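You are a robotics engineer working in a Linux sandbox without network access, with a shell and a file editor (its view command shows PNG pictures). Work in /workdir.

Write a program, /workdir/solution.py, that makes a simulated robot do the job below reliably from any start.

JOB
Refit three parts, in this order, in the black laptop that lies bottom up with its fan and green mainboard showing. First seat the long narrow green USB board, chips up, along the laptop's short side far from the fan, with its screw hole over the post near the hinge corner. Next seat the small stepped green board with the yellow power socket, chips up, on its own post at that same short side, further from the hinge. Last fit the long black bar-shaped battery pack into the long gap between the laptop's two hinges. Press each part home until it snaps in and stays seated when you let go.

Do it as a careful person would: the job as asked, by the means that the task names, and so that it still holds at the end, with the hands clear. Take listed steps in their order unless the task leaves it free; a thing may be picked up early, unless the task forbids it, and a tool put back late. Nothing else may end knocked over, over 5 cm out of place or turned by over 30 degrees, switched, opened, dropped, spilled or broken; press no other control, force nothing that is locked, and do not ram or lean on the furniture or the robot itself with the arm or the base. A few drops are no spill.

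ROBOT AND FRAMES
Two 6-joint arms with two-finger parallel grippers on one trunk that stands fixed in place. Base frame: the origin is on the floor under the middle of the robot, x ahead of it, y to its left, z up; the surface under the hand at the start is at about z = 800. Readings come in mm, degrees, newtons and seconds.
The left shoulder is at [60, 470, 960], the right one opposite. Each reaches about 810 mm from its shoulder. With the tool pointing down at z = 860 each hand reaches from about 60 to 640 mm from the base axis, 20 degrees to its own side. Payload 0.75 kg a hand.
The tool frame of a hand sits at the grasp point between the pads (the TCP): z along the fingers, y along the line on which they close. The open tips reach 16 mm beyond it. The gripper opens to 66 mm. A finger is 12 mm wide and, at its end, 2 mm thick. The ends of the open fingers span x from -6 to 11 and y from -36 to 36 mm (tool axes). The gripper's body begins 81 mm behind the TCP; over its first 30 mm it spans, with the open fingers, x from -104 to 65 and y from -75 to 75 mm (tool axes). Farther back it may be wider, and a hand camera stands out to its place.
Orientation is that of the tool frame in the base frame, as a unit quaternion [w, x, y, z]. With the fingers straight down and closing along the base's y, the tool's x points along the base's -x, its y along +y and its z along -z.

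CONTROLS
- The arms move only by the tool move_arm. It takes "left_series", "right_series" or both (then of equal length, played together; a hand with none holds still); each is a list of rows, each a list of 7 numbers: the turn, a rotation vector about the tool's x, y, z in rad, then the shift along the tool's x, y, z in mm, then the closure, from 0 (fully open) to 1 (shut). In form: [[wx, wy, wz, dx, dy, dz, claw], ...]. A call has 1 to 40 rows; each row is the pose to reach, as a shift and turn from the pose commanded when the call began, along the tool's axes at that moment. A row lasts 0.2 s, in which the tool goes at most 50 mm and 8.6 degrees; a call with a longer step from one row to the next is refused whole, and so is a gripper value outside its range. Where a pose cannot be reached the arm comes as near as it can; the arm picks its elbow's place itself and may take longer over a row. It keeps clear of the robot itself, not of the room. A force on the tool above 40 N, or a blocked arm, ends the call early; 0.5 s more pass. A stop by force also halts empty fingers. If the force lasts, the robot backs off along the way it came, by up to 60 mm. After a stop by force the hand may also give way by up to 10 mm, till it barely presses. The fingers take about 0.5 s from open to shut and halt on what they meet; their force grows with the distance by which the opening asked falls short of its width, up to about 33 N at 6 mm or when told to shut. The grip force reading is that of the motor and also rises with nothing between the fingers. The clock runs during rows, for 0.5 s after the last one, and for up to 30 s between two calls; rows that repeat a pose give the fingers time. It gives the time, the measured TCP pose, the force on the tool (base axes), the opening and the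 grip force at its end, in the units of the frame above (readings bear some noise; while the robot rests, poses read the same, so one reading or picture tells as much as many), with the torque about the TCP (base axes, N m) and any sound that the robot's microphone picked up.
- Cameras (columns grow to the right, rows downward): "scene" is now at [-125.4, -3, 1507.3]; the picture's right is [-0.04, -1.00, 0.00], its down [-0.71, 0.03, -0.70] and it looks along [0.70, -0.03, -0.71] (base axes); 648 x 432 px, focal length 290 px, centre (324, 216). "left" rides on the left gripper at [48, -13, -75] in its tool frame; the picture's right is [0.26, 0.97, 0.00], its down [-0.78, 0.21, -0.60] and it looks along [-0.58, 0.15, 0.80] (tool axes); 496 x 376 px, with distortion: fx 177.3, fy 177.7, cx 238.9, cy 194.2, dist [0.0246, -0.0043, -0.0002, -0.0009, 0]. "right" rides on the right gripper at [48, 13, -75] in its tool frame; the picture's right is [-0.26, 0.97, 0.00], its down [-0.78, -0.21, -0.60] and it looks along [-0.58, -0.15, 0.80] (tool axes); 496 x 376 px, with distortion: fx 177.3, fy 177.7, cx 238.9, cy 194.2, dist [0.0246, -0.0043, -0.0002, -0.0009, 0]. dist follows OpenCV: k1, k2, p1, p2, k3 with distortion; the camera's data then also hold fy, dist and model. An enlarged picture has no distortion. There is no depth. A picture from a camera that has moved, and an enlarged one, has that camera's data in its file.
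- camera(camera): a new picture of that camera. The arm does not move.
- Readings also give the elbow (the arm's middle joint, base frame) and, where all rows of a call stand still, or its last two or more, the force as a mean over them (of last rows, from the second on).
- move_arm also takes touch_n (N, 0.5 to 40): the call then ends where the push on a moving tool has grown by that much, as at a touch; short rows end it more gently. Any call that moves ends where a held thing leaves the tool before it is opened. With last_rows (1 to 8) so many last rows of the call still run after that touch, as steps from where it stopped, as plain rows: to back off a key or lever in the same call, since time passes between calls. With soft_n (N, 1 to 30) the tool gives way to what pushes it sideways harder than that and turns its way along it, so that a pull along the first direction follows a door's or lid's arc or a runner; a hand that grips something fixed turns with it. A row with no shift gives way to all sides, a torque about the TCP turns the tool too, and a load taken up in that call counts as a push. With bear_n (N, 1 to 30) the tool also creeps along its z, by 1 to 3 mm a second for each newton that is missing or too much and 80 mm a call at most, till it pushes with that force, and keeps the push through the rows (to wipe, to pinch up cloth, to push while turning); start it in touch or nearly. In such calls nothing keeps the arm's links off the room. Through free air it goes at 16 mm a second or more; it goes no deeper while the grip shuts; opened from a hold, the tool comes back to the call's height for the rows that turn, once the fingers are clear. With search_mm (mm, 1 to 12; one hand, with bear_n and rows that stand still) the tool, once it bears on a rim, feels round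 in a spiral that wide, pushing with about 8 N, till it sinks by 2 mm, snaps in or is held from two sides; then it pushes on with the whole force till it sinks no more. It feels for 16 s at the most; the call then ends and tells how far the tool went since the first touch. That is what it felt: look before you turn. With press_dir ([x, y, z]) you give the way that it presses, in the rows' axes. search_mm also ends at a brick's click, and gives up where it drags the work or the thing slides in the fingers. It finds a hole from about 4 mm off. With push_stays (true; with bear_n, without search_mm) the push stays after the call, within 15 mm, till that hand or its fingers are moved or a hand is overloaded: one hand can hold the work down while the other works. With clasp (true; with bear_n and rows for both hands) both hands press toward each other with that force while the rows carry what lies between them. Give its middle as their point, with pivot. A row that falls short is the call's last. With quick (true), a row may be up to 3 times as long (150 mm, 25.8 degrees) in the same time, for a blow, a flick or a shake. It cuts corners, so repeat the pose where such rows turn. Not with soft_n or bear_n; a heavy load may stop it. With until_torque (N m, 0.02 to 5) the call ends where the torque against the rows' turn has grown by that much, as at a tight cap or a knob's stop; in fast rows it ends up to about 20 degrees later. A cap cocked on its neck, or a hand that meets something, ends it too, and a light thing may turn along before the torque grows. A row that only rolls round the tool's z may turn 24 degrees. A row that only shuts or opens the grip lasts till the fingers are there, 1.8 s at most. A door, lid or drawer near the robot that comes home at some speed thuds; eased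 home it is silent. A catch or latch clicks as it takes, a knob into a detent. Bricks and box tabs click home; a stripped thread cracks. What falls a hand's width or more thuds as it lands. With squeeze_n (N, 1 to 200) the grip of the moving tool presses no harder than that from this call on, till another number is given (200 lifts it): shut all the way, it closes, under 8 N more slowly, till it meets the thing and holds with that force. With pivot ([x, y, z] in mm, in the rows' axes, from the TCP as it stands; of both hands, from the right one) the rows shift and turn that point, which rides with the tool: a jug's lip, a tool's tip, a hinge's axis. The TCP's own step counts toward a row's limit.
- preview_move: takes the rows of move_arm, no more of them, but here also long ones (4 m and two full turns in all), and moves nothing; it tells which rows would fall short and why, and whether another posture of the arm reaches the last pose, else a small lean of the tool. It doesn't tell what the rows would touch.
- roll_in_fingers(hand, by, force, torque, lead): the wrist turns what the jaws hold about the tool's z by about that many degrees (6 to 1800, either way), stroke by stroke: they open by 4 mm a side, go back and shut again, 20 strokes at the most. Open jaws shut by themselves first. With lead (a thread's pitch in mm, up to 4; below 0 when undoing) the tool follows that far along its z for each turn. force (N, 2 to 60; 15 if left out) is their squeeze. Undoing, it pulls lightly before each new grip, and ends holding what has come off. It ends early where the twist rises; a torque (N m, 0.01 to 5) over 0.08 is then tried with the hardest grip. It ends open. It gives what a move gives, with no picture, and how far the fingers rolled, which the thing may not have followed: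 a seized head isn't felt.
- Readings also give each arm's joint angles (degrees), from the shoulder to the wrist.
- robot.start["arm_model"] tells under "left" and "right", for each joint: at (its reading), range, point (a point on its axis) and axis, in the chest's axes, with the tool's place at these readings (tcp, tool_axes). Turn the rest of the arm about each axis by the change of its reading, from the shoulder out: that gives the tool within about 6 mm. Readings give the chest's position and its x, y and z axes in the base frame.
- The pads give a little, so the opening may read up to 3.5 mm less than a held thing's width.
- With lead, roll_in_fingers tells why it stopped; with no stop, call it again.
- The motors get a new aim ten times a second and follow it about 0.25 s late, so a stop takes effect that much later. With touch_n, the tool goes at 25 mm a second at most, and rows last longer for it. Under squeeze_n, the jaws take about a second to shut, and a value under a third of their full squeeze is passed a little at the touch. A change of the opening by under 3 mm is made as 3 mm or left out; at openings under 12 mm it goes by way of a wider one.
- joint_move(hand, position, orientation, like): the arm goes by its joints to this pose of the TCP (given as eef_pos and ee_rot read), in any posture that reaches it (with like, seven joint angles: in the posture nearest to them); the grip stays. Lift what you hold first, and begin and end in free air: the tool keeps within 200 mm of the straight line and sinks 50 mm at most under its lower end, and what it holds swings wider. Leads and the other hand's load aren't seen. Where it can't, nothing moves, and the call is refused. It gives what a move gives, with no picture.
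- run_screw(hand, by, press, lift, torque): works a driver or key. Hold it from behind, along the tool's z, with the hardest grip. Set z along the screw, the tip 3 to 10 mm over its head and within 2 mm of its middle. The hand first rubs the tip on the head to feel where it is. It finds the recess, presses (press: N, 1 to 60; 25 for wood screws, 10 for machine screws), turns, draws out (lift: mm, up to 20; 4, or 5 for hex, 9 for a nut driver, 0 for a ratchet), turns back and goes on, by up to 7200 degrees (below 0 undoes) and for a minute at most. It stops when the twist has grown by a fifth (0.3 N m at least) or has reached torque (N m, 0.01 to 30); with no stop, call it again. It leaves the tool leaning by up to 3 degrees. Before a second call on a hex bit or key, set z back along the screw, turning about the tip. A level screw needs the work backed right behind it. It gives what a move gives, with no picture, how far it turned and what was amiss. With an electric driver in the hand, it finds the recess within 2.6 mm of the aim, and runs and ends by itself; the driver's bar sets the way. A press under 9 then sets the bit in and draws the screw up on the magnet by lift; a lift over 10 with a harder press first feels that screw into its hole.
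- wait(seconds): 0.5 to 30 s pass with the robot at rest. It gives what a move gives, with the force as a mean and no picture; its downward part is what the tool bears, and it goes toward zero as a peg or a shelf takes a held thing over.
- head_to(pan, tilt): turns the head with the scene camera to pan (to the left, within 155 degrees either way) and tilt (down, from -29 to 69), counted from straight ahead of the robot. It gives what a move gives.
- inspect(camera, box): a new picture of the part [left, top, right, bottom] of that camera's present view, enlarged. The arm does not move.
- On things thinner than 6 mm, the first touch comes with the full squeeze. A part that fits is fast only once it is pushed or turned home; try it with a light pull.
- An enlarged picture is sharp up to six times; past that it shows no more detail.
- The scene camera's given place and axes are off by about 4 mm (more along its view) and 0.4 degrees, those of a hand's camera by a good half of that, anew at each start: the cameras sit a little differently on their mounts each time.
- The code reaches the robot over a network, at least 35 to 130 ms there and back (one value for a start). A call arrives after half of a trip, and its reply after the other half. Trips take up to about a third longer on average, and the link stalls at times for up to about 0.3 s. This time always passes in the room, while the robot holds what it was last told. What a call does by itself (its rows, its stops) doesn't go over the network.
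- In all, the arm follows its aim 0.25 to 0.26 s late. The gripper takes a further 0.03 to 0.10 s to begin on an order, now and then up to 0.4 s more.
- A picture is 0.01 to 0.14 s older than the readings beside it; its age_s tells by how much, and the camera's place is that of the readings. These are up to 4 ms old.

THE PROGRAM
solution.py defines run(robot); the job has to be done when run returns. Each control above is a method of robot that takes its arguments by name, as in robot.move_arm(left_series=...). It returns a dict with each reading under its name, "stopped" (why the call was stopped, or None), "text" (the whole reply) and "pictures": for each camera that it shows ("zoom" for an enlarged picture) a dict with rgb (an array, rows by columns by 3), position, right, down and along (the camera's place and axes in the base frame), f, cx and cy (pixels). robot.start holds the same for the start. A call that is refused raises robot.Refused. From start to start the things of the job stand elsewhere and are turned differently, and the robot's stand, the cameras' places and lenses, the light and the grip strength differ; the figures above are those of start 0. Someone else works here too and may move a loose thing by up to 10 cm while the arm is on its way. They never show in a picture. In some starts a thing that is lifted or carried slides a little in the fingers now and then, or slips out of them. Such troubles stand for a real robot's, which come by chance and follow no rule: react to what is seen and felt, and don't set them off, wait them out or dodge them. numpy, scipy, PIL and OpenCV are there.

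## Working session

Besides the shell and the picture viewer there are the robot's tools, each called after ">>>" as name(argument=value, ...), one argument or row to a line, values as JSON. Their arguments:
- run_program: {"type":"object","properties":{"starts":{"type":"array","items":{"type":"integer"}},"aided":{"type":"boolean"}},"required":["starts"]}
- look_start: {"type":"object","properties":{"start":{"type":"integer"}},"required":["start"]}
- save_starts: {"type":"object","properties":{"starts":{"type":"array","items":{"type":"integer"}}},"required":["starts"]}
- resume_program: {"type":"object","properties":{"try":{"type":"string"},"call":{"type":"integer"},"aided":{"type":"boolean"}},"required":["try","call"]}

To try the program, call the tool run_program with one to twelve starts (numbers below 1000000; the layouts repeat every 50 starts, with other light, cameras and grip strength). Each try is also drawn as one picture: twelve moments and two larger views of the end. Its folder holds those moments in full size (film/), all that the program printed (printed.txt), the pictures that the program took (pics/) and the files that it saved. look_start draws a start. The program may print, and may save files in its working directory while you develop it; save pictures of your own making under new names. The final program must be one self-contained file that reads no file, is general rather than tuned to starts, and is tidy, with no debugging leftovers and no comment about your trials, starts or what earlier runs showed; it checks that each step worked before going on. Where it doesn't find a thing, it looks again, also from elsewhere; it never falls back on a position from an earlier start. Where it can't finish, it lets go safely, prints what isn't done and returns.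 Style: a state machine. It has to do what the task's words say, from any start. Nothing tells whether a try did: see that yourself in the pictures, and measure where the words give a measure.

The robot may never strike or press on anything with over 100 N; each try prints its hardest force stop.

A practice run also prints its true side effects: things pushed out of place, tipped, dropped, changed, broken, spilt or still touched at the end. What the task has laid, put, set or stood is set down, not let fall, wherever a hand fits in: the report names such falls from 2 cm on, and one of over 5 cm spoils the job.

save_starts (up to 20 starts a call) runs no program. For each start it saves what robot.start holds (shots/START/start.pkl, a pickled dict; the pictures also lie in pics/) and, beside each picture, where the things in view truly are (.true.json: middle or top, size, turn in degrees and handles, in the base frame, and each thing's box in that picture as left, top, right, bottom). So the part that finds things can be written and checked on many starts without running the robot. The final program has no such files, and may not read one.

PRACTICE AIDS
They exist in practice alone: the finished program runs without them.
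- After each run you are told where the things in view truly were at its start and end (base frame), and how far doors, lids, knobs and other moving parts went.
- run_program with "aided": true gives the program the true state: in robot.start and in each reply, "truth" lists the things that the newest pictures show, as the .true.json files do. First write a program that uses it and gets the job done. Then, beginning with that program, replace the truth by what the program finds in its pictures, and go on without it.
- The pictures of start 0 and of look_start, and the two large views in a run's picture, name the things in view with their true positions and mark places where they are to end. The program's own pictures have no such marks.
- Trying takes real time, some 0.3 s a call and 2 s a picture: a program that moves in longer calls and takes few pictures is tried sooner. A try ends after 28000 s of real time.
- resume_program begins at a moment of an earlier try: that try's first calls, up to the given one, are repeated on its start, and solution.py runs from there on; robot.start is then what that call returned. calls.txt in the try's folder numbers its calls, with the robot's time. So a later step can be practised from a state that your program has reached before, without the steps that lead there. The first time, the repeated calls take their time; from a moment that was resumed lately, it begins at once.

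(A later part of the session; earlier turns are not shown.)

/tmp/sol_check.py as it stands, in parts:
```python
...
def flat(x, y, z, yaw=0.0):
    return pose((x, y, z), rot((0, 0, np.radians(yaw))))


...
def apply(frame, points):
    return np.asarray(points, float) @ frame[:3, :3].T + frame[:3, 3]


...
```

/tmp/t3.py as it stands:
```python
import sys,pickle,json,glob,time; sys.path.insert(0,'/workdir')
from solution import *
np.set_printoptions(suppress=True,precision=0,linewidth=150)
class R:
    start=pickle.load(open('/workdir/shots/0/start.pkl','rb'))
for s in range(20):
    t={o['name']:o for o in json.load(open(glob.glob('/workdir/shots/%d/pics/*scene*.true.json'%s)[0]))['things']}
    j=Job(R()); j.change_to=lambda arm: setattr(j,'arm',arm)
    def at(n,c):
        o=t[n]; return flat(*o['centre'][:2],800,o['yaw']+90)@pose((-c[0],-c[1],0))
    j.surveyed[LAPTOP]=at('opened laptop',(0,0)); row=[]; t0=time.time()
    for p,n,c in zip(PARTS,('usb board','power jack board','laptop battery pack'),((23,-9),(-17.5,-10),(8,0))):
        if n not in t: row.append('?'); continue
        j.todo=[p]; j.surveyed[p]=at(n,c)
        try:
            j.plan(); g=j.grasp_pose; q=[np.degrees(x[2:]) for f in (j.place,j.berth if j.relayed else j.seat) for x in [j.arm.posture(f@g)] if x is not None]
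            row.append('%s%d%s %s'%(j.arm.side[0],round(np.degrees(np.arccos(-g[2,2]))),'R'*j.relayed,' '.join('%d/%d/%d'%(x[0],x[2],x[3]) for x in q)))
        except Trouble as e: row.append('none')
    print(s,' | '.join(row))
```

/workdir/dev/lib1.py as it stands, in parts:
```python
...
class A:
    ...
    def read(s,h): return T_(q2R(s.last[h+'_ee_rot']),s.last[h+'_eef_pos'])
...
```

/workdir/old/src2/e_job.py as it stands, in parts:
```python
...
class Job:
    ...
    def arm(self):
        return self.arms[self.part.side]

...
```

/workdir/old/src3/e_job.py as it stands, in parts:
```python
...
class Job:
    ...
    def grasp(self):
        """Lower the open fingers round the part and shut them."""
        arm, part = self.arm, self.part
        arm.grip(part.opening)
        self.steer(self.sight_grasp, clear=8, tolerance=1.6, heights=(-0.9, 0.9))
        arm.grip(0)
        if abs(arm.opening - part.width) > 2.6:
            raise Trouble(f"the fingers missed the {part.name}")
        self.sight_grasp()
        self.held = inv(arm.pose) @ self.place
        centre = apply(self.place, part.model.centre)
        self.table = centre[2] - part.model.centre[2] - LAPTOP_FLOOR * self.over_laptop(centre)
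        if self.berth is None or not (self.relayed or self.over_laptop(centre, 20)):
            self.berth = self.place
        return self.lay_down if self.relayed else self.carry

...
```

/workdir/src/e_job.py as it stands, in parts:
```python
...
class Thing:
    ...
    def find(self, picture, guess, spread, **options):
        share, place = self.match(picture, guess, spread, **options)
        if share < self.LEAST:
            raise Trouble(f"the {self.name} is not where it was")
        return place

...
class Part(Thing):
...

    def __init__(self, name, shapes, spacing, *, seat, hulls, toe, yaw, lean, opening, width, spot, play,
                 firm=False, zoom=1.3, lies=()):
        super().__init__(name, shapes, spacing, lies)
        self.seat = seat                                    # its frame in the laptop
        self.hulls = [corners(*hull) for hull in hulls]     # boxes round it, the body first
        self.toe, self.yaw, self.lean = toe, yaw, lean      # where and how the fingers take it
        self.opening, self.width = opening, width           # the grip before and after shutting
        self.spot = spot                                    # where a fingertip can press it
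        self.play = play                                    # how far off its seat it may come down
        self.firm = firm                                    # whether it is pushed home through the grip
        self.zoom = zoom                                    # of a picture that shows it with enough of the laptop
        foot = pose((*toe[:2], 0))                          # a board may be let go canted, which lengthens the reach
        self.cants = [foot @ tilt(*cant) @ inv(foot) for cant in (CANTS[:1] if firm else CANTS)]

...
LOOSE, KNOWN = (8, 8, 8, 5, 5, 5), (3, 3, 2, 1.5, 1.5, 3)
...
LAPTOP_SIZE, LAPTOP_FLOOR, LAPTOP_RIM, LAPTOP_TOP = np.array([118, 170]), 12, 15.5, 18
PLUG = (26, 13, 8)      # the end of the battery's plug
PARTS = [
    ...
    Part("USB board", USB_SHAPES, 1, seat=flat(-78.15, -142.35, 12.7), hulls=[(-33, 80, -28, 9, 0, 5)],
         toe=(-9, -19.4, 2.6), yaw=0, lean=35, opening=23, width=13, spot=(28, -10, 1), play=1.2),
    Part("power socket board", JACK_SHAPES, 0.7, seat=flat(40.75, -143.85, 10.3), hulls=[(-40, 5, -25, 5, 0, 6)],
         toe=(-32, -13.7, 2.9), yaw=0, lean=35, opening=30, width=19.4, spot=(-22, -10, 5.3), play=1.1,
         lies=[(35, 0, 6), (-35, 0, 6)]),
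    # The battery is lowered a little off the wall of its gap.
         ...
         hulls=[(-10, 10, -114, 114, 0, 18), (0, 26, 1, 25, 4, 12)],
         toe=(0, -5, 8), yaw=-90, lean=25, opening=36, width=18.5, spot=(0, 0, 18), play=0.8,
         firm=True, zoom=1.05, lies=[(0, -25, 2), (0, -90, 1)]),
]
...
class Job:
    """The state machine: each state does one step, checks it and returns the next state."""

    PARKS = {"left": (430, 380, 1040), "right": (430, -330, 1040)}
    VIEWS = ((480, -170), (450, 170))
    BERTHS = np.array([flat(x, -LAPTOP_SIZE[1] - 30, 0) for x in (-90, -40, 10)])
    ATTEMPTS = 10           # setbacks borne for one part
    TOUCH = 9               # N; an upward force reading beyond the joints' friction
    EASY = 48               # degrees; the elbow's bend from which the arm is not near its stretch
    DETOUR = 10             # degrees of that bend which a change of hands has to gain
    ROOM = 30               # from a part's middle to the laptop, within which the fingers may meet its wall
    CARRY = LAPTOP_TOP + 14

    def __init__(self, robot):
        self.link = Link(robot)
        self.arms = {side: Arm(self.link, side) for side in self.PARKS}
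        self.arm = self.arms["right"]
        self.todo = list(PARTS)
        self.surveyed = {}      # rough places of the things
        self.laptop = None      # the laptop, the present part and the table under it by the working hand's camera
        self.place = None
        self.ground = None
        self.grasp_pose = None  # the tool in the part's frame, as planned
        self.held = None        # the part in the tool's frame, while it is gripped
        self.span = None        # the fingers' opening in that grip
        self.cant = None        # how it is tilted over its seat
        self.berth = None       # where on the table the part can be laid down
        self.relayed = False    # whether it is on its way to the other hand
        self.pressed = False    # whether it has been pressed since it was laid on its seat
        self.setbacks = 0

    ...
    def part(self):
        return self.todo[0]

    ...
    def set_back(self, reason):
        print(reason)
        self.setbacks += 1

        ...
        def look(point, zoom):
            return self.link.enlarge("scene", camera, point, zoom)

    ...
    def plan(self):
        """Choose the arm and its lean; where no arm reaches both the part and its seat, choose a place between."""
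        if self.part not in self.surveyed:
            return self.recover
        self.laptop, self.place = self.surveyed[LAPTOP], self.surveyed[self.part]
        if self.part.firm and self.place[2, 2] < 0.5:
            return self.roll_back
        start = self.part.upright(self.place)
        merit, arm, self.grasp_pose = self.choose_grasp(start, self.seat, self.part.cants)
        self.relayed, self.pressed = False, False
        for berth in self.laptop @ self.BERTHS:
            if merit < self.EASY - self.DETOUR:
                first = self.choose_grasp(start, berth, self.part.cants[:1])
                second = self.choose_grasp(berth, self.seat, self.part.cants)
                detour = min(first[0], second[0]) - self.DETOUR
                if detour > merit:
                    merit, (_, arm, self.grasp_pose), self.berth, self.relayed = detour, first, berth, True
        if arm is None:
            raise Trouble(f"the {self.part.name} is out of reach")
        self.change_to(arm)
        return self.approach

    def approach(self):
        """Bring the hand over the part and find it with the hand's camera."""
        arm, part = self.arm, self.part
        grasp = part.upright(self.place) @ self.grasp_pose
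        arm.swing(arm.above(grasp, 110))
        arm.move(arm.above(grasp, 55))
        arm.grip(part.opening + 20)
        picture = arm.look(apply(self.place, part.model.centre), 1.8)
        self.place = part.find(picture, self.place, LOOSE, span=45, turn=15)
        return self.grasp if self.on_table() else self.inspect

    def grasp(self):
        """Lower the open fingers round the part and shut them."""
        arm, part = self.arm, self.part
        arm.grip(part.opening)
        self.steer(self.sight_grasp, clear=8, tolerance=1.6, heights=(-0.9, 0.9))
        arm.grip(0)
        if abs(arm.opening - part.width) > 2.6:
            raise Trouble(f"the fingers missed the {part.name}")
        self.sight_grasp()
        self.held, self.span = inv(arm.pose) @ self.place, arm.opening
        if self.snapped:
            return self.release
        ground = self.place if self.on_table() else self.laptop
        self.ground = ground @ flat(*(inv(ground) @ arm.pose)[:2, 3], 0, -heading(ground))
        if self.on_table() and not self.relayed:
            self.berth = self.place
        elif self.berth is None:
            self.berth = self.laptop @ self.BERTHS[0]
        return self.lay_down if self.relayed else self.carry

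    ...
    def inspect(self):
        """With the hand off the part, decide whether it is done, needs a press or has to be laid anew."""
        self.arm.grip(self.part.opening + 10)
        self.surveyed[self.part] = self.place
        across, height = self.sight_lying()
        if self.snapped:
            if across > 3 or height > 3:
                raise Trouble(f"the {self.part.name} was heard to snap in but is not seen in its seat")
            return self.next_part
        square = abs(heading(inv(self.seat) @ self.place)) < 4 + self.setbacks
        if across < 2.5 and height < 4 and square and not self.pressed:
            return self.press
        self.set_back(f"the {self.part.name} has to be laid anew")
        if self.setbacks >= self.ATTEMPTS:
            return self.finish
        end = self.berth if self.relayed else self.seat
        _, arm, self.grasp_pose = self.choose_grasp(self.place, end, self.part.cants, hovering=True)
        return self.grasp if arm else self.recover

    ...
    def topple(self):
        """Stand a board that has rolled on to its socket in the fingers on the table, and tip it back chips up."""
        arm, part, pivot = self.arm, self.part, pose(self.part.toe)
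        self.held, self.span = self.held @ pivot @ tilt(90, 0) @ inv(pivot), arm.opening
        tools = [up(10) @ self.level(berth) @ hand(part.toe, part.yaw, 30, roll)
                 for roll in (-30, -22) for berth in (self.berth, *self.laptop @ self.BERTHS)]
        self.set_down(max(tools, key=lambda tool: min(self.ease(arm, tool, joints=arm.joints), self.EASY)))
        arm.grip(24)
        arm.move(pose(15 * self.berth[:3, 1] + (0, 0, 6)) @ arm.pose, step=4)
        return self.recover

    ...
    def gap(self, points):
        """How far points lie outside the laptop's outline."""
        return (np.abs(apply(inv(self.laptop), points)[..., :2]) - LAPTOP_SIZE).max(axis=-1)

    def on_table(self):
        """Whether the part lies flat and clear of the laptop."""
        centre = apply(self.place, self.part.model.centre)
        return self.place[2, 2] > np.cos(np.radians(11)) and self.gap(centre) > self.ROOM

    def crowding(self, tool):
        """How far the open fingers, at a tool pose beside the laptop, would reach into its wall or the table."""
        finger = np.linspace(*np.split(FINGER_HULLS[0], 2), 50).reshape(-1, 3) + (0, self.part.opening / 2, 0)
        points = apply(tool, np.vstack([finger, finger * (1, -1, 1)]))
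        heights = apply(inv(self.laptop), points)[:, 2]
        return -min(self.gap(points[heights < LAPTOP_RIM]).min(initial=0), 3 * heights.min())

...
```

```bash
cd /workdir; python3 - <<'E'
p='src/e_job.py'; s=open(p).read()
def rep(a,b,n=1):
    global s
    assert s.count(a)==n,(a,s.count(a)); s=s.replace(a,b)
rep('''spot, play,
                 firm=False''','''spot, play, berths,
                 firm=False''')
rep('''        self.firm = firm  ''','''        self.berths = [flat(x, y, 0) for x, y in berths]    # where beside the laptop it can be laid down
        self.firm = firm  ''')
rep('''PLUG = (26, 13, 8)''','''BESIDE = ((-90, -215), (-40, -215), (10, -215))
PLUG = (26, 13, 8)''')
rep("spot=(28, -10, 1), play=1.2),","spot=(28, -10, 1), play=1.2, berths=BESIDE),")
rep("play=1.1,\n         lies=","play=1.1, berths=BESIDE,\n         lies=")
rep("play=0.8,\n         firm","play=0.8, berths=[(-175, 0)],\n         firm")
rep("    BERTHS = np.array([flat(x, -LAPTOP_SIZE[1] - 30, 0) for x in (-90, -40, 10)])\n","")
rep("for berth in self.laptop @ self.BERTHS:","for berth in self.laptop @ self.part.berths:")
rep("*self.laptop @ self.BERTHS)","*self.laptop @ part.berths)")
rep('''        picture = arm.look(apply(self.place, part.model.centre), 1.8)
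        self.place = part.find(picture, self.place, LOOSE, span=45, turn=15)
        return self.grasp if self.on_table() else self.inspect
''','''        centre = apply(self.place, part.model.centre)
        self.place = part.find(arm.look(centre, 1.8), self.place, LOOSE, span=45, turn=15)
        self.clear = self.gap(centre) > self.ROOM and self.place[2, 2] > np.cos(np.radians(11))
        return self.grasp if self.clear else self.inspect
''')
rep('''        ground = self.place if self.on_table() else self.laptop
''','''        ground = self.place if self.clear else self.laptop
''')
rep('''        if self.on_table() and not self.relayed:
            self.berth = self.place
        elif self.berth is None:
            self.berth = self.laptop @ self.BERTHS[0]
''','''        if self.clear and not self.relayed:
            self.berth = self.place
        elif self.berth is None:
            self.berth = self.laptop @ part.berths[0]
''')
rep('''        self.surveyed[self.part] = self.place
        across, height''','''        self.surveyed[self.part], self.clear = self.place, False
        across, height''')
rep('''        self.set_back(f"the {self.part.name} has to be laid anew")''','''        self.set_back(f"the {self.part.name} lies loose, {across:.0f} mm from its seat")''')
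i=s.index("    def on_table(self)"); j=s.index("    def crowding(")
s=s[:i]+s[j:]
rep('''        self.relayed = False    # whether it is on''','''        self.clear = False      # whether it was found flat on the table, with room round it
        self.relayed = False    # whether it is on''')
open(p,'w').write(s)
E
awk 'length>120{print FILENAME": "FNR}' src/[a-e]_*.py; ./mk; python3 /tmp/t3.py > /tmp/b.txt;  diff /tmp/a.txt /tmp/b.txt | grep '>'; ./ss 057 103 104 110 111 113 114 116 118 119 102 | grep -E "rel|lie|###" | cut -c1-100 | head -90
```

```text
> 3 r38 100/38/-80 48/63/-97 | r35R 67/43/-113 79/51/-87 | l25 125/31/90 104/44/90
#### 103
   rel(6): 28 s 0.71*10 0.90 [0.4 0.7 2.5] [0.2 -0.1 0.1] toe [-8.7 -19.4 2.8] 12.8 cant [0 0] bend 
   lie: 30 s 0.78 0.91 [-0 -0 -0.1] [-0.4 0.2 -0.3] toe [-8.4 -19.6 29.5] 32.8
   lie: 34 s 0.78*10 0.90 [0.1 0.1 -0.1] [-0.2 0.4 -0.1] toe [28.4 -12 24.6] 32.8
   lie: 51 s 0.92*4 0.70*10 [-129.6 -38.2 -10] [0.2 -0.1 1.6] toe [-37.1 -8.1 53] 40.0
   rel(5): 63 s 0.82 0.82 [-0.4 0.3 2.5] [0.2 -0.2 -0] toe [-31.7 -13.6 2] 19.2 cant [0 0] bend 55
   lie: 65 s 0.87 0.79 [-0 0.1 0.8] [0.6 -2.5 -1.1] toe [-31.3 -14.1 30] 40.4
   lie: 69 s 0.87 0.77*10 [-0.1 0.2 -0.5] [0.2 -0.3 -1.8] toe [-20.6 -8.5 31.7] 40.0
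   rel(6): 82 s 0.88 0.93 [0.5 -0.4 3.1] [-0.3 0.6 -0.3] toe [-0.2 -5.3 7.8] 18.8 cant [0 0] bend 10
   lie: 84 s 0.74*10 0.95 [1.8 0.1 0.1] [-0.5 -5 0.2] toe [2.4 -7.1 36.1] 46.0
#### 104
   rel(3): 25 s 0.86 0.95 [0.3 0.3 1] [0.1 0.2 0.1] toe [-9.4 -19.4 2.8] 13.0 cant [0 0] bend 75
   lie: 27 s 0.83 0.95 [0.3 0.3 -0.4] [-0.2 -0.1 0.2] toe [-9.9 -19.7 29.2] 33.0
   lie: 31 s 0.82 0.96 [-0 0 -0.2] [-0.5 0 0.2] toe [29.3 -8.1 25] 33.0
   rel(3): 43 s 0.74*10 0.80 [-0 0.2 3.6] [-0.1 -0.1 -0.1] toe [-31.3 -13.7 2.3] 19.5 cant [0 0] ben
   lie: 45 s 0.83 0.81 [0.1 0.3 1.2] [-0.1 -2.6 -0.1] toe [-29.3 -14 30.5] 40.5
   lie: 49 s 0.82 0.86 [-0 0 0.2] [-0.4 0.1 -0.2] toe [-31.5 -10.5 27.7] 40.0
   rel(8): 65 s 0.88 0.92 [0.5 0.6 2.2] [-0.2 -0.1 -0] toe [-0.4 -4.6 8.9] 18.7 cant [0 0] bend 71
   lie: 67 s 0.71*10 0.92 [1.7 0.1 0.3] [-0.8 -4.2 -0] toe [0.8 -2.3 28.8] 46.1
#### 110
   rel(4): 26 s 0.86 0.95 [0.3 -0.2 0.9] [-0.3 0.2 0.1] toe [-9.9 -19.4 2.6] 13.0 cant [0 0] bend 82
   lie: 28 s 0.85 0.96 [0.4 0.1 -0.4] [-0.2 -0.1 -0.2] toe [-9.4 -19.5 29.1] 33.1
   lie: 32 s 0.84 0.97 [-0 0 -0.3] [-0.6 -0 -0.1] toe [28.4 -8.9 23.5] 33.1
   rel(4): 43 s 0.81 0.83 [-0 0.2 6.4] [1.2 0.4 0.2] toe [-31.8 -13.7 1.1] 19.4 cant [0 0] bend 53
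   lie: 45 s 0.85 0.81 [0.1 0.5 1.1] [0 -2.6 -2.2] toe [-31.1 -14.5 34] 40.6
   lie: 49 s 0.81 0.83 [-0.1 0.2 -0] [-0.5 -0.3 -3.4] toe [-19.9 -9.4 33.3] 40.0
   rel(8): 64 s 0.83 0.87 [0.7 0.2 1.5] [-0 0.6 0.4] toe [-0.2 -4.9 8] 18.6 cant [0 0] bend 89
   lie: 66 s 0.73*10 0.90 [1.9 0 0.3] [-0 -4.8 0.4] toe [1.4 -7 37.1] 46.1
#### 111
   rel(4): 23 s 0.76*10 0.92 [0.4 0.4 1.9] [0.1 -0.1 0.4] toe [-9.4 -19.5 1.7] 13.2 cant [0 0] bend 
   lie: 25 s 0.78 0.92 [0.1 0.1 -0.3] [-0.5 0 0.4] toe [-10.2 -20.8 27.5] 33.2
   lie: 29 s 0.79 0.92 [-0 0.1 -0.3] [-0.6 0.2 0.4] toe [27.6 -10.3 24.2] 32.8
   rel(4): 41 s 0.69*26 0.77*10 [-1.1 0.6 5.4] [2.2 1.3 0.6] toe [-31.7 -13.8 2.5] 19.6 cant [0 0] b
   lie: 43 s 0.78*10 0.78*10 [-0.3 0.2 1.1] [-0.3 -1.9 -1.4] toe [-31.3 -14.8 30.8] 40.4
   lie: 54 s 0.79 0.81*4 [-0.3 0.2 1.2] [0.3 -1.5 -1.6] toe [-30 -5.6 64.4] 40.0
   lie: 58 s 0.76*10 0.80 [-0 0 -0.2] [-0.4 -0.5 -1.3] toe [-23.3 -11 28.7] 40.0
   rel(9): 75 s 0.88 0.92 [0.7 -0.4 2.7] [0.1 0 0.4] toe [-0.3 -5.1 7.8] 18.8 cant [0 0] bend 52
   lie: 77 s 0.74*10 0.95 [1.2 0.1 0] [-0.3 -1.3 0.5] toe [1 -7.8 37.6] 46.0
#### 113
   rel(3): 26 s 0.77*10 0.92 [-0.3 -0.3 1.2] [-0.5 -0.8 -0] toe [-9.1 -19.5 2] 13.0 cant [0 0] bend 
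   lie: 28 s 0.76*10 0.93 [0.1 -0 -0.3] [-0.3 0.1 0.2] toe [-11.9 -19.8 27.5] 33.0
   lie: 32 s 0.78*10 0.92 [0 0 -0.3] [-0.6 0.1 0.1] toe [28.5 -7.2 25.4] 33.0
   rel(7): 47 s 0.70*10 0.78*10 [-0.1 -0.9 5.1] [-0.8 -0.5 -0.3] toe [-32.2 -13.9 3.1] 19.5 cant [0 
   lie: 49 s 0.78*10 0.80 [0 -0.3 1.4] [-0.3 -1.6 0.7] toe [-30.9 -12.3 33.8] 40.5
   lie: 53 s 0.77*10 0.81 [0.1 0 -0.2] [-0.6 -0.4 1.1] toe [-21.7 -8.6 32.8] 40.0
   rel(9): 70 s 0.86 0.92 [0.5 -0.5 2.6] [-0.1 0.6 0.2] toe [-0.2 -5.3 11.7] 18.8 cant [0 0] bend 10
   lie: 72 s 0.74*10 0.93 [1.3 0.1 0.3] [-0.1 -1.5 0.5] toe [-0.5 -5.9 37.4] 46.0
#### 114
   rel(5): 26 s 0.79 0.92 [0.4 -0 1.2] [-0.5 0.3 -0.4] toe [-9.3 -19.4 2.5] 13.0 cant [0 0] bend 76
   lie: 28 s 0.80 0.93 [0.1 0 -0.3] [-0.4 0 -0.2] toe [-6.7 -19.5 32] 32.9
   lie: 32 s 0.83 0.92 [0 0.1 -0.3] [-0.6 0.2 -0.1] toe [28 -9.9 26.4] 32.9
   rel(7): 46 s 0.70*10 0.79 [0.4 0.7 6.2] [1.8 1.1 0.4] toe [-31.8 -13.8 1.3] 19.5 cant [0 0] bend 
   lie: 48 s 0.80 0.79 [0.4 0.3 1.2] [-0.2 -2.2 -1] toe [-31.3 -14.4 31] 40.3
   lie: 52 s 0.76*10 0.80 [-0 0.1 -0.1] [-0.6 -0.6 -1.7] toe [-20 -8.9 38.2] 40.0
   rel(14): 74 s 0.86 0.89 [0.6 -0.5 2.9] [0.2 0.8 0] toe [-0 -4.5 7.1] 18.6 cant [0 0] bend 70
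   lie: 76 s 0.70*10 0.92 [1.3 0.2 0.5] [-0.4 -1.1 0.3] toe [-0.8 -3.5 29.6] 45.9
#### 116
   rel(5): 28 s 0.83 0.94 [0.1 0.5 1.3] [0.1 -0.4 0] toe [-8.7 -19.5 2.7] 13.0 cant [0 0] bend 65
   lie: 30 s 0.84*4 0.95 [0.2 0.4 -0.4] [-0.5 -0.1 -0.1] toe [-8.2 -20.3 28.7] 33.0
   lie: 34 s 0.85 0.92 [-0 0 -0.3] [-0.6 0.1 -0] toe [29.2 -10 26.5] 33.0
   rel(8): 49 s 0.75*10 0.81 [0.5 1 5.6] [4.4 -0.3 0.2] toe [-32.2 -13.8 2.7] 19.6 cant [4 0] bend 4
   lie: 51 s 0.84*4 0.81 [0.1 0.3 0.9] [-0.5 -3.6 -0.9] toe [-28.8 -14 32.6] 40.5
   lie: 55 s 0.79 0.85 [-0 -0 0] [-0.6 -0.2 -0.7] toe [-23.9 -9.6 28.6] 40.0
   lie: 58 s 0.85*4 0.89*4 [-53.5 43.4 -6.4] [0.2 2.6 -2] toe [-10.1 -6.1 60.6] 46.0
   rel(6): 72 s 0.86 0.92 [0.5 -0.2 2.9] [-0.2 0.4 -0.1] toe [-0.2 -5.3 7.1] 18.7 cant [0 0] bend 99
   lie: 74 s 0.75*10 0.93 [1.9 0 0.2] [-0.2 -5.2 0.2] toe [2.8 -6.2 32.1] 46.2
#### 118
   rel(6): 29 s 0.79 0.92 [0.3 0.3 3] [-0.1 0.1 0] toe [-9.4 -19.5 2] 12.9 cant [0 0] bend 62
   lie: 31 s 0.83 0.93 [0.2 0.2 -0.2] [-0.5 0.1 0.2] toe [-8.8 -20.1 31.6] 33.0
   lie: 35 s 0.83 0.92 [0.1 0 -0.3] [-0.6 0.2 0.2] toe [28.7 -8.6 27.6] 33.0
   rel(5): 47 s 0.77*10 0.79 [-0.3 0.1 2.4] [3.4 -0.2 -0.3] toe [-32.2 -13.9 3.8] 19.5 cant [4 0] be
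   lie: 49 s 0.78 0.81 [0.3 0 1.5] [-0.1 -2 -1.1] toe [-30.7 -14.3 30] 40.3
   lie: 53 s 0.78 0.86 [0 0 -0.3] [-0.6 -0.4 -2.5] toe [-20.4 -7.7 36.1] 39.9
   rel(7): 69 s 0.88 0.94 [0.5 -0.3 3.4] [-0.1 0 0.1] toe [-0.3 -4.8 7.3] 18.8 cant [0 0] bend 95
   lie: 71 s 0.83 0.95 [1 0.1 0] [-0.2 -0.3 0.4] toe [2.1 -6.3 35.8] 46.2
#### 119
   rel(4): 26 s 0.88 0.95 [0 -0.4 1] [-0.2 0.3 -0.1] toe [-8.8 -19.5 3.4] 12.9 cant [0 0] bend 86
   lie: 28 s 0.86 0.96 [0.1 -0.3 -0.6] [-0.3 -0.1 -0.1] toe [-7.9 -18.7 32.5] 33.1
   lie: 32 s 0.86 0.96 [-0.1 0 -0.3] [-0.4 0 -0.1] toe [29.9 -9.7 25.7] 33.1
   rel(5): 46 s 0.85 0.80 [-0 -0 4.2] [-0.4 -0.8 0] toe [-32.3 -13.8 2.7] 19.5 cant [0 0] bend 62
   lie: 48 s 0.86 0.81 [-0 -0 1] [-0.2 -3 -0] toe [-32.2 -14.2 29] 40.6
   lie: 52 s 0.85 0.83 [-0 0 -0.3] [-0.6 -0.5 0.2] toe [-25.4 -12.1 25.7] 40.2
   rel(8): 67 s 0.87 0.91 [0.5 0.2 2.2] [0.5 0.4 -0.2] toe [-0.2 -5 12.6] 18.7 cant [0 0] bend 83
   lie: 69 s 0.77*10 0.94 [1.9 0.1 0.2] [-0.2 -5.7 0] toe [1 -4.6 38.8] 46.0
#### 102
   rel(3): 25 s 0.77*10 0.93 [0.4 0.5 2] [-0.1 0.4 -0.2] toe [-7.9 -19.5 2.2] 13.0 cant [0 0] bend 7
   lie: 27 s 0.79 0.92 [0.2 0.1 -0.2] [-0.5 0.1 -0.1] toe [-7 -19.4 31.3] 33.0
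   lie: 31 s 0.84 0.92 [0.1 0.1 -0.3] [-0.7 0.2 -0.1] toe [27.1 -11.2 22.8] 33.0
   rel(9): 50 s 0.71*10 0.78 [0.2 -0.6 4.5] [0.1 -0.2 -0.1] toe [-32.3 -13.7 2.3] 19.6 cant [0 0] be
   lie: 52 s 0.80 0.81 [-0.1 -0.2 1.6] [-0.2 -1.7 3.3] toe [-31.7 -14.7 31] 40.5
```

```bash
cd /workdir && ls && wc -l solution.py src/*.py && cat solution.py | sed -n 1,330p
```

```text
dev
lg
mk
old
pics
runs
shots
sm
solution.py
src
ss
start0
tab.py
  1179 solution.py
    68 src/a_head.py
    91 src/b_shapes.py
   195 src/c_vision.py
   243 src/d_arm.py
   582 src/e_job.py
    67 src/exp1.py
    22 src/exp2.py
    60 src/exp3.py
    24 src/exp4.py
    20 src/exp5.py
    32 src/exp6.py
     8 src/x_cant.py
    69 src/x_debug.py
    16 src/x_drop.py
    28 src/x_edge.py
    12 src/x_off.py
    14 src/x_resume.py
    13 src/x_wall.py
  2743 total
"""Refits the USB board, the power socket board and the battery pack in the opened laptop.

The head camera finds the things. The hand cameras then measure part and laptop in one picture, by fitting drawings of
their edges, so that the arms' own errors drop out. A part counts as done when it was heard to snap in and is seen in
its seat with the hand off it. Lengths are in mm; a frame is a 4 x 4 matrix.
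"""
import re
from itertools import product

import cv2
import numpy as np
from scipy.spatial.transform import Rotation

TABLE = 800.0
inv = np.linalg.inv


class Trouble(Exception):
    """A step did not do what it should."""


# ---------------------------------------------------------------- frames

def rot(vector):
    return Rotation.from_rotvec(vector).as_matrix()


def rotvec(frame):
    return Rotation.from_matrix(frame[:3, :3]).as_rotvec()


def pose(position=(0, 0, 0), turn=np.eye(3)):
    frame = np.eye(4)
    frame[:3, :3], frame[:3, 3] = turn, position
    return frame


def flat(x, y, z, yaw=0.0):
    return pose((x, y, z), rot((0, 0, np.radians(yaw))))


def up(height):
    return pose((0, 0, height))


def tilt(about_x, about_y):
    return pose(turn=rot(np.radians((about_x, 0, 0))) @ rot(np.radians((0, about_y, 0))))


def apply(frame, points):
    return np.asarray(points, float) @ frame[:3, :3].T + frame[:3, 3]


def heading(frame):
    return np.degrees(np.arctan2(frame[1, 0], frame[0, 0]))


def angle(frame):
    return np.degrees(np.linalg.norm(rotvec(frame)))


def blend(start, end, share):
    turn = start[:3, :3] @ rot(share * rotvec(inv(start) @ end))
    return pose(start[:3, 3] + share * (end[:3, 3] - start[:3, 3]), turn)


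def corners(x0, x1, y0, y1, z0, z1):
    return np.array([(x, y, z) for x in (x0, x1) for y in (y0, y1) for z in (z0, z1)], float)


# ---------------------------------------------------------------- drawings
# A shape is (kind, tone against its surroundings, height, numbers). Paths run anticlockwise round what has that tone.
# Laptop: origin under its middle, x away from the hinges, y toward the fan. The parts' axes are those of the laptop
# once they are seated; the origin lies under a board's screw hole and under the middle of the battery's bar.

TABS = (109.4, 92.4, 76.4, 58.5, 40.5, 25.5, 11.5, -5.5, -22.4, -42.4, -60.4, -78.4, -96.4, -111.4)
LAPTOP_SHAPES = [
    # metal plates with their holes, slots and tape
    ("path", "light", 10.1, -87.2, -146, -87.2, -164.4, -15.1, -164.4, -15.1, -131),
    ("path", "light", 10.1, -15.15, -125, -15.2, -30),
    ("path", "light", 10.1, 44.8, -109, 44.8, -38.2, 0.6, -38.2, 0.65, -118),
    ("path", "light", 10.1, 18, -122.35, 44.8, -122.35),
    ("path", "light", 10.2, 46, -142.8, 55.85, -142.3, 55.85, -136.1, -0.3, -136.15, -0.3, -164.35, 10.9, -164.35,
     10.9, -156.35, 19.7, -156.35, 19.7, -164.35, 33.85, -164.35, 33.85, -146),
    ("path", "light", 10.2, 46, -121.35, 55.85, -121.3, 55.85, -110.15, 46, -110.1),
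    *[("disc", "dark", 10.3, x, y, 1.5)
      for x, y in ((25.8, -159.25), (5.8, -159.25), (50.75, -139.2), (50.75, -114.25))],
    *[("box", "dark", 10.05, x - 3.3, x + 3.3, y - 1.2, y + 1.2)
      for x in (-35.25, -53.7, -72.2) for y in (-56.4, -75.35, -94.35, -113.3)],
    *[("disc", "dark", 10.2, x, y, 1.25) for x in (-35.2, -72.2) for y in (-65.9, -103.8)],
    ("box", "dark", 10.1, -83.2, -80.4, 40.65, 52.35),
    ("box", "dark", 10.6, 31.65, 38.2, -121.3, -115.1),
    ("box", "dark", 11.2, -48.15, -40.2, -133.25, -121.35),
    ("path", "dark", 10.2, 16.8, -97.8, 24.25, -114.45, 30, -111.9, 22.1, -94.25),
    # the row of tabs along the battery gap
    *[("disc", "dark", 10.4, -88.25, y, 1.45) for y in TABS],
    *[("path", "light", 10.5, -90.8, y + 2.5, -90.8, y - 2.5) for y in TABS],
    *[("path", "light", 10.05, -85.3, a - 5, -85.3, b + 5) for a, b in zip(TABS, TABS[1:])],
    # stickers, hinge plate, posts
    ("loop", "light", 9.7, 96.4, -150.3, 79.8, -151.15, 79.6, -146.9, 59.35, -147.95, 59.85, -157.5, 73.9, -156.8,
     74.1, -161.05, 96.9, -159.85),
    ("loop", "light", 9.8, 79.8, -64.65, 69.85, -65.5, 71.65, -85.75, 81.55, -84.9),
    ("box", "light", 17.15, -99.6, -84.5, -141.85, -123.4),
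    ("disc", "light", 11.3, -6.25, -151.25, 1.3),
    *[("disc", "light", z, x, y, 1.95) for x, y, z in (
        (-78.15, -142.35, 12.5), (-101.15, -156.35, 12.5), (-4.75, -159.25, 12.5), (9.8, -149.75, 14.4),
        (16.8, -164.75, 10.25), (40.75, -143.85, 14.4), (70.75, -115.2, 16.9))],
    # mainboard and fan
    *[("disc", "light", 13.7, *disc) for disc in (
        (-44.85, 55.05, 2.85), (-47.8, 3.55, 2.85), (81.4, -2.35, 4.45), (34.45, 80.55, 2.85), (-70.8, 62, 3.1),
        (-22.4, 68.05, 3.05), (16.15, -3.4, 4.3), (-72.75, -18.4, 2.85))],
    *[("box", "light", 15.35, *box) for box in (
        (-66.45, -58.3, 61.7, 66.2), (-71.6, -62.95, -10.05, -5.95), (-25.4, -5.2, -6.9, -2))],
    ("loop", "light", 13.8, 39.2, 68.5, 27.2, 68.85, 25.9, 25.65, 37.7, 25.15),
    ("loop", "light", 13.8, 51.1, 58.45, 41.5, 57.8, 44.85, 10.65, 54.35, 11.3),
    ("box", "light", 13.7, 28.35, 37.85, -7, 21.25),
    ("disc", "dark", 18.8, -33.5, 110.95, 23.55),
]
USB_SHAPES = [
    ("disc", "light", 1.0, 0, 0, 3.45), ("disc", "dark", 1.0, 0, 0, 1.1),
    ("disc", "light", 1.0, 73.5, -16.85, 4.25), ("disc", "dark", 1.0, 73.5, -16.85, 1.05),
    ("box", "light", 1.75, 68.5, 75.65, -11.85, -5.65),
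    ("path", "light", 1.1, 57, -20.95, 66.15, -20.9, 69, -13.8, 66.15, -11.75, 66.1, -5.7, 55.7, -5.75),
    ("loop", "light", 1.0, -0.8, 4.95, -4.15, 6.6, -4.2, 3.3),
    ("box", "light", 2.75, 7.35, 21.15, 0, 6.05), ("box", "light", 2.75, 23, 30.45, 0, 6.05),
    ("path", "light", 1.0, 10, -23.7, 32.4, -23.65, 32.4, -17),
    ("path", "light", 1.0, 31.6, -17, 31.6, -22.8, 10, -22.85),
    ("box", "light", 5.5, -16, -1.85, -26.65, -12.15),
    ("box", "light", 1.8, -25.8, -22.6, -15.1, -12.9), ("box", "light", 1.8, -22.7, -21.35, -18.5, -16.25),
    ("box", "light", 1.55, -18.7, -16.45, -8.5, -6.65),
    ("path", "green", 0.8, 57, -22.1, 78.3, -22, 78.3, -4.55, 37.25, -4.65, 37.15, 8.25, -5.6, 8.1, -5.6, -3.85,
     -32, -3.95, -32.05, -10.15, -28.1, -10.25, -28.05, -22.2, -18, -22.2),
    ("path", "green", 0.8, 0, -24.1, 44, -24.1),
]
JACK_SHAPES = [
    ("disc", "light", 5.35, 0, 0, 2.85), ("disc", "dark", 5.35, 0, 0, 1.1),
    ("disc", "light", 5.3, -31.5, -8.5, 1.95), ("disc", "light", 5.3, -36, -8.5, 1.95),
    ("disc", "light", 5.4, -13.1, -2.5, 1.45),
    ("box", "light", 6.05, -34, -28.5, -16.15, -11.45), ("box", "dark", 6.4, -33.15, -29.35, -15.3, -12.25),
    ("box", "light", 6.25, -3.05, 1.1, -6.45, -2.85),
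    ("box", "brown", 6.8, -19.2, -10.6, -0.2, 2.75),
    ("box", "warm", 5.8, -38.05, -20.9, -24.1, -19.4),
    ("path", "green", 5.15, -19.8, -18.85, -18, -11.45, -13, -7, 4.05, -7, 4.05, 3.75, -21.1, 3.7, -22.05, -3.35,
     -39.05, -3.4, -38.95, -18.7),
]
BATTERY_SHAPES = [
    # the outlines of the words on the label
    ("disc", "light", 18.1, -0.95, 17.25, 1.75),
    *[("path", "light", 18.1, *path) for path in (
        (1.65, 54.35, -2.7, 56.1), (-2.65, 50.2, -2.65, 30.8), (0.75, 31, 0.7, 46.5), (-2.2, 30.75, 0.2, 30.6),
        (1.7, 26.75, -2.7, 26.7, -2.75, 23.7), (-2.6, 12.2, 0.2, 12.2), (-2.7, 10.2, -2.7, 7.2),
        (1.6, -2.8, -2.65, -4.7), (-2.6, -5.7, 1.65, -7.5),
        (-2.7, -9, -2.65, -21.75, -1.55, -22.55, 1, -22.55, 1.8, -21.5, 1.75, -10), (0.7, -24.35, -2.6, -24.3),
        (-2.6, -36.55, 0.2, -36.55), (-2.65, -39, -2.7, -45.2), (1.85, -45, 1.85, -39), (1.65, -46.65, -2.6, -48.05),
        (-2.6, -55.8, 0.2, -55.8))],
    # the slots of the plug
    *[("path", "dark", 10.8, 20.3, y - 0.5, 24.7, y - 0.5) for y in np.linspace(3.9, 22.05, 8)],
    *[("path", "dark", 10.8, 24.7, y + 0.5, 20.3, y + 0.5) for y in np.linspace(3.9, 22.05, 8)],
]


# ---------------------------------------------------------------- seeing

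TONES = {"light": (0, 1), "dark": (0, -1), "green": (1, 1), "brown": (1, -1), "warm": (2, 1)}   # plane, sign


def trace(kind, numbers, spacing):
    """Points and outward normals along the border of a flat shape."""
    if kind == "disc":
        x, y, radius = numbers
        turns = np.linspace(0, 2 * np.pi, max(8, int(2 * np.pi * radius / spacing)), endpoint=False)
        normals = np.c_[np.cos(turns), np.sin(turns)]
        return normals * radius + (x, y), normals
    if kind == "box":
        x0, x1, y0, y1 = numbers
        numbers = (x0, y0, x1, y0, x1, y1, x0, y1)
    knots = np.reshape(numbers, (-1, 2)).astype(float)
    if kind != "path":
        knots = np.vstack([knots, knots[0]])
    points, normals = [], []
    for a, b in zip(knots, knots[1:]):
        length = np.linalg.norm(b - a)
        count = max(1, round(length / spacing))
        points.append(a + np.outer((np.arange(count) + 1) / (count + 1), b - a))
        normals.append(np.tile(np.array([b[1] - a[1], a[0] - b[0]]) / length, (count, 1)))
    return np.vstack(points), np.vstack(normals)


class Model:
    """A drawing as points on its edges."""

    def __init__(self, shapes, spacing):
        rows = np.array([(*point, z, *normal, 0, *TONES[tone]) for kind, tone, z, *numbers in shapes
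                         for point, normal in zip(*trace(kind, numbers, spacing))])
        self.points, self.normals = rows[:, :3], rows[:, 3:6]
        self.tangents = np.cross((0, 0, 1), self.normals)
        self.channel, self.sign = rows[:, 6].astype(int), rows[:, 7]
        self.centre = self.points.mean(axis=0)
        self.radius = np.linalg.norm(self.points - self.centre, axis=1).max()


class Fingers:
    """The outline of the open fingertips as the hand's camera sees it, in tool axes."""

    def __init__(self, opening):
        y = opening / 2
        lines = np.array([[(9.97, y + 6.92, 4), (7.5, y + 1.89, 16)], [(7.5, y, 16), (-2.5, y, 16)],
                          [(-2.5, y, 16), (-9.26, y + 1.8, -4)]])
        lines = np.vstack([lines, lines[:, ::-1] * (1, -1, 1)])
        share = np.linspace(0.05, 0.95, 24)[:, None]
        self.points = np.vstack([a + share * (b - a) for a, b in lines])
        self.tangents = np.repeat([(b - a) / np.linalg.norm(b - a) for a, b in lines], len(share), axis=0)
        self.channel, self.sign = np.zeros(len(self.points), int), -np.ones(len(self.points))
        self.centre = self.points.mean(axis=0)


def camera_frame(data):
    axes = np.transpose([data["right"], data["down"], data["along"]])
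    return pose(data["position"], Rotation.from_matrix(axes).as_matrix())


class Picture:
    """An enlarged picture as planes of brightness, greenness and warmth, with a mask of what may be used."""

    def __init__(self, data):
        self.camera = camera_frame(data)
        self.f, self.centre = data["f"], np.array([data["cx"], data["cy"]]) - 0.5
        red, green, blue = cv2.split(cv2.GaussianBlur(data["rgb"].astype(np.float32), (0, 0), 0.6))
        grey = 0.3 * red + 0.55 * green + 0.15 * blue + 15
        self.planes = cv2.merge([grey, 2.5 * (green - red), red - blue])
        self.mask = np.zeros(grey.shape, np.uint8)
        self.mask[3:-3, 3:-3] = 1

    def pixels(self, points):
        """Of points in the camera's frame."""
        return points[..., :2] / np.maximum(points[..., 2:], 1.0) * self.f + self.centre

    def hide(self, points):
        """Mask the hull of points in the base frame."""
        pixels = np.clip(self.pixels(apply(inv(self.camera), points)), -2e4, 2e4)
        cv2.fillConvexPoly(self.mask, cv2.convexHull(pixels.astype(np.int32)), 0)

    def shows(self, pixels):
        u, v = np.round(pixels).astype(int).T
        rows, columns = self.mask.shape
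        return self.mask[np.clip(v, 0, rows - 1), np.clip(u, 0, columns - 1)] > 0


def edges(picture, model, place, reach):
    """Look across each visible edge of the model, at place in the camera's frame, for the picture's edge."""
    points = apply(place, model.points)
    pixels = picture.pixels(points)
    seen = np.flatnonzero(picture.shows(pixels) & (points[:, 2] > 20))
    if len(seen) < 40:
        return None
    points, pixels = points[seen], pixels[seen]
    along = picture.pixels(points + 0.1 * model.tangents[seen] @ place[:3, :3].T) - pixels
    along /= np.linalg.norm(along, axis=1)[:, None]
    across = np.c_[-along[:, 1], along[:, 0]]
    steps = np.arange(-reach - 2, reach + 2.01, 0.5)
    profile = 0
    for shift in (-0.8, 0, 0.8):
        grid = ((pixels + shift * along)[:, None] + steps[:, None] * across[:, None]).astype(np.float32)
        profile += cv2.remap(picture.planes, grid, None, cv2.INTER_LINEAR, borderMode=cv2.BORDER_REPLICATE)
    index, channel = np.arange(len(seen)), model.channel[seen]
    profile /= profile[..., :1].mean(axis=1, keepdims=True)
    slopes = (profile[:, :-4] + profile[:, 1:-3] - profile[:, 3:-1] - profile[:, 4:]) / 2
    slope = slopes[index, :, channel] * model.sign[seen, None]
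    slope += 0.4 * np.abs(slopes[..., 0]) * (channel[:, None] > 0)     # a colour edge may be lighter on either side
    steps = steps[3:-3]
    left, middle, right = slope[:, :-2], slope[:, 1:-1], slope[:, 2:]
    peaks = (middle >= left) & (middle > right) & (middle > 0)
    merit = peaks * np.sqrt(np.abs(middle)) * np.exp(-(steps / reach) ** 2)
    best = merit.argmax(axis=1)
    a, b, c = left[index, best], middle[index, best], right[index, best]
    offset = steps[best] + 0.25 * np.clip((c - a) / np.maximum(2 * b - a - c, 1e-6), -1, 1)
    return seen, pixels + offset[:, None] * across, across, b * peaks[index, best]


def refine(picture, model, place, spread, prior=None, reaches=(6, 4, 3, 2, 2)):
    """Fit a model's place to the picture's edges; gives the share of its visible edges that match, and the place.

    spread (three mm, three degrees, in the model's axes) tells how far it is likely to be from prior.
    """
    stiffness = 1 / np.r_[spread[:3], np.radians(spread[3:])] ** 2
    pivot, view = pose(model.centre), inv(picture.camera)
    prior, place = view @ (place if prior is None else prior), view @ place
    for reach in reaches:
        found = edges(picture, model, place, reach)
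        if found is None:
            return 0.0, picture.camera @ place
        seen, targets, across, strength = found
        trust = strength ** 2 / (strength ** 2 + 0.01)
        for scale in (reach / 2, reach / 3, reach / 4):
            points = apply(place, model.points[seen])
            miss = ((targets - picture.pixels(points)) * across).sum(axis=1)
            pull = np.c_[across, -(across * points[:, :2]).sum(axis=1) / points[:, 2]] * picture.f / points[:, 2:]
            pull = pull @ place[:3, :3]
            jacobian = np.c_[pull, np.cross(model.points[seen] - model.centre, pull)]
            weight = trust / (1 + (miss / scale) ** 2) ** 2 / (2 * scale) ** 2
            back = inv(place @ pivot) @ prior @ pivot
            step = np.linalg.solve(jacobian.T * weight @ jacobian + np.diag(stiffness),
                                   jacobian.T @ (weight * miss) + stiffness * np.r_[back[:3, 3], rotvec(back)])
            place = place @ pivot @ pose(step[:3], rot(step[3:])) @ inv(pivot)
    return np.sum(trust * (np.abs(miss) < 1.0)) / (len(seen) + 5), picture.camera @ place


def edge_directions(picture, plane, half, grain):
    """Unit gradients of the picture as it would look laid flat on a plane (in the camera's frame)."""
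    grid = np.array([[grain, 0, -half * grain], [0, grain, -half * grain], [0, 0, 0], [0, 0, 1]])
    lens = np.array([[picture.f, 0, picture.centre[0]], [0, picture.f, picture.centre[1]], [0, 0, 1]])
    warp, size = lens @ (plane @ grid)[:3], (2 * half + 1,) * 2
    smooth = cv2.GaussianBlur(picture.planes, (0, 0), max(0.3, 0.45 * grain * picture.f / max(plane[2, 3], 60)))
    top = cv2.warpPerspective(smooth, warp, size, flags=cv2.INTER_LINEAR | cv2.WARP_INVERSE_MAP,
                              borderMode=cv2.BORDER_REPLICATE)
    column, row = np.meshgrid(*[np.arange(size[0])] * 2)
    valid = cv2.warpPerspective(picture.mask, warp, size, flags=cv2.WARP_INVERSE_MAP)
    valid = cv2.erode(valid * (warp[2, 0] * column + warp[2, 1] * row + warp[2, 2] > 20), None)
    level = 8 * cv2.blur(top[..., 0], (5, 5))[..., None]
    dx, dy = cv2.Sobel(top, cv2.CV_32F, 1, 0) / level, cv2.Sobel(top, cv2.CV_32F, 0, 1) / level
    scale = valid[..., None] / np.sqrt(dx * dx + dy * dy + 0.06 ** 2)
    return dx * scale, dy * scale


def search(picture, model, place, span, turn, grain, keep=3):
    """The likeliest places within span (mm) and turn (degrees) of a place, in its plane."""
    plane = place @ pose(model.centre)
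    reach = int(span / grain)
    half = reach + int(1.2 * model.radius / grain) + 4
    dx, dy = edge_directions(picture, inv(picture.camera) @ plane, half, grain)
```

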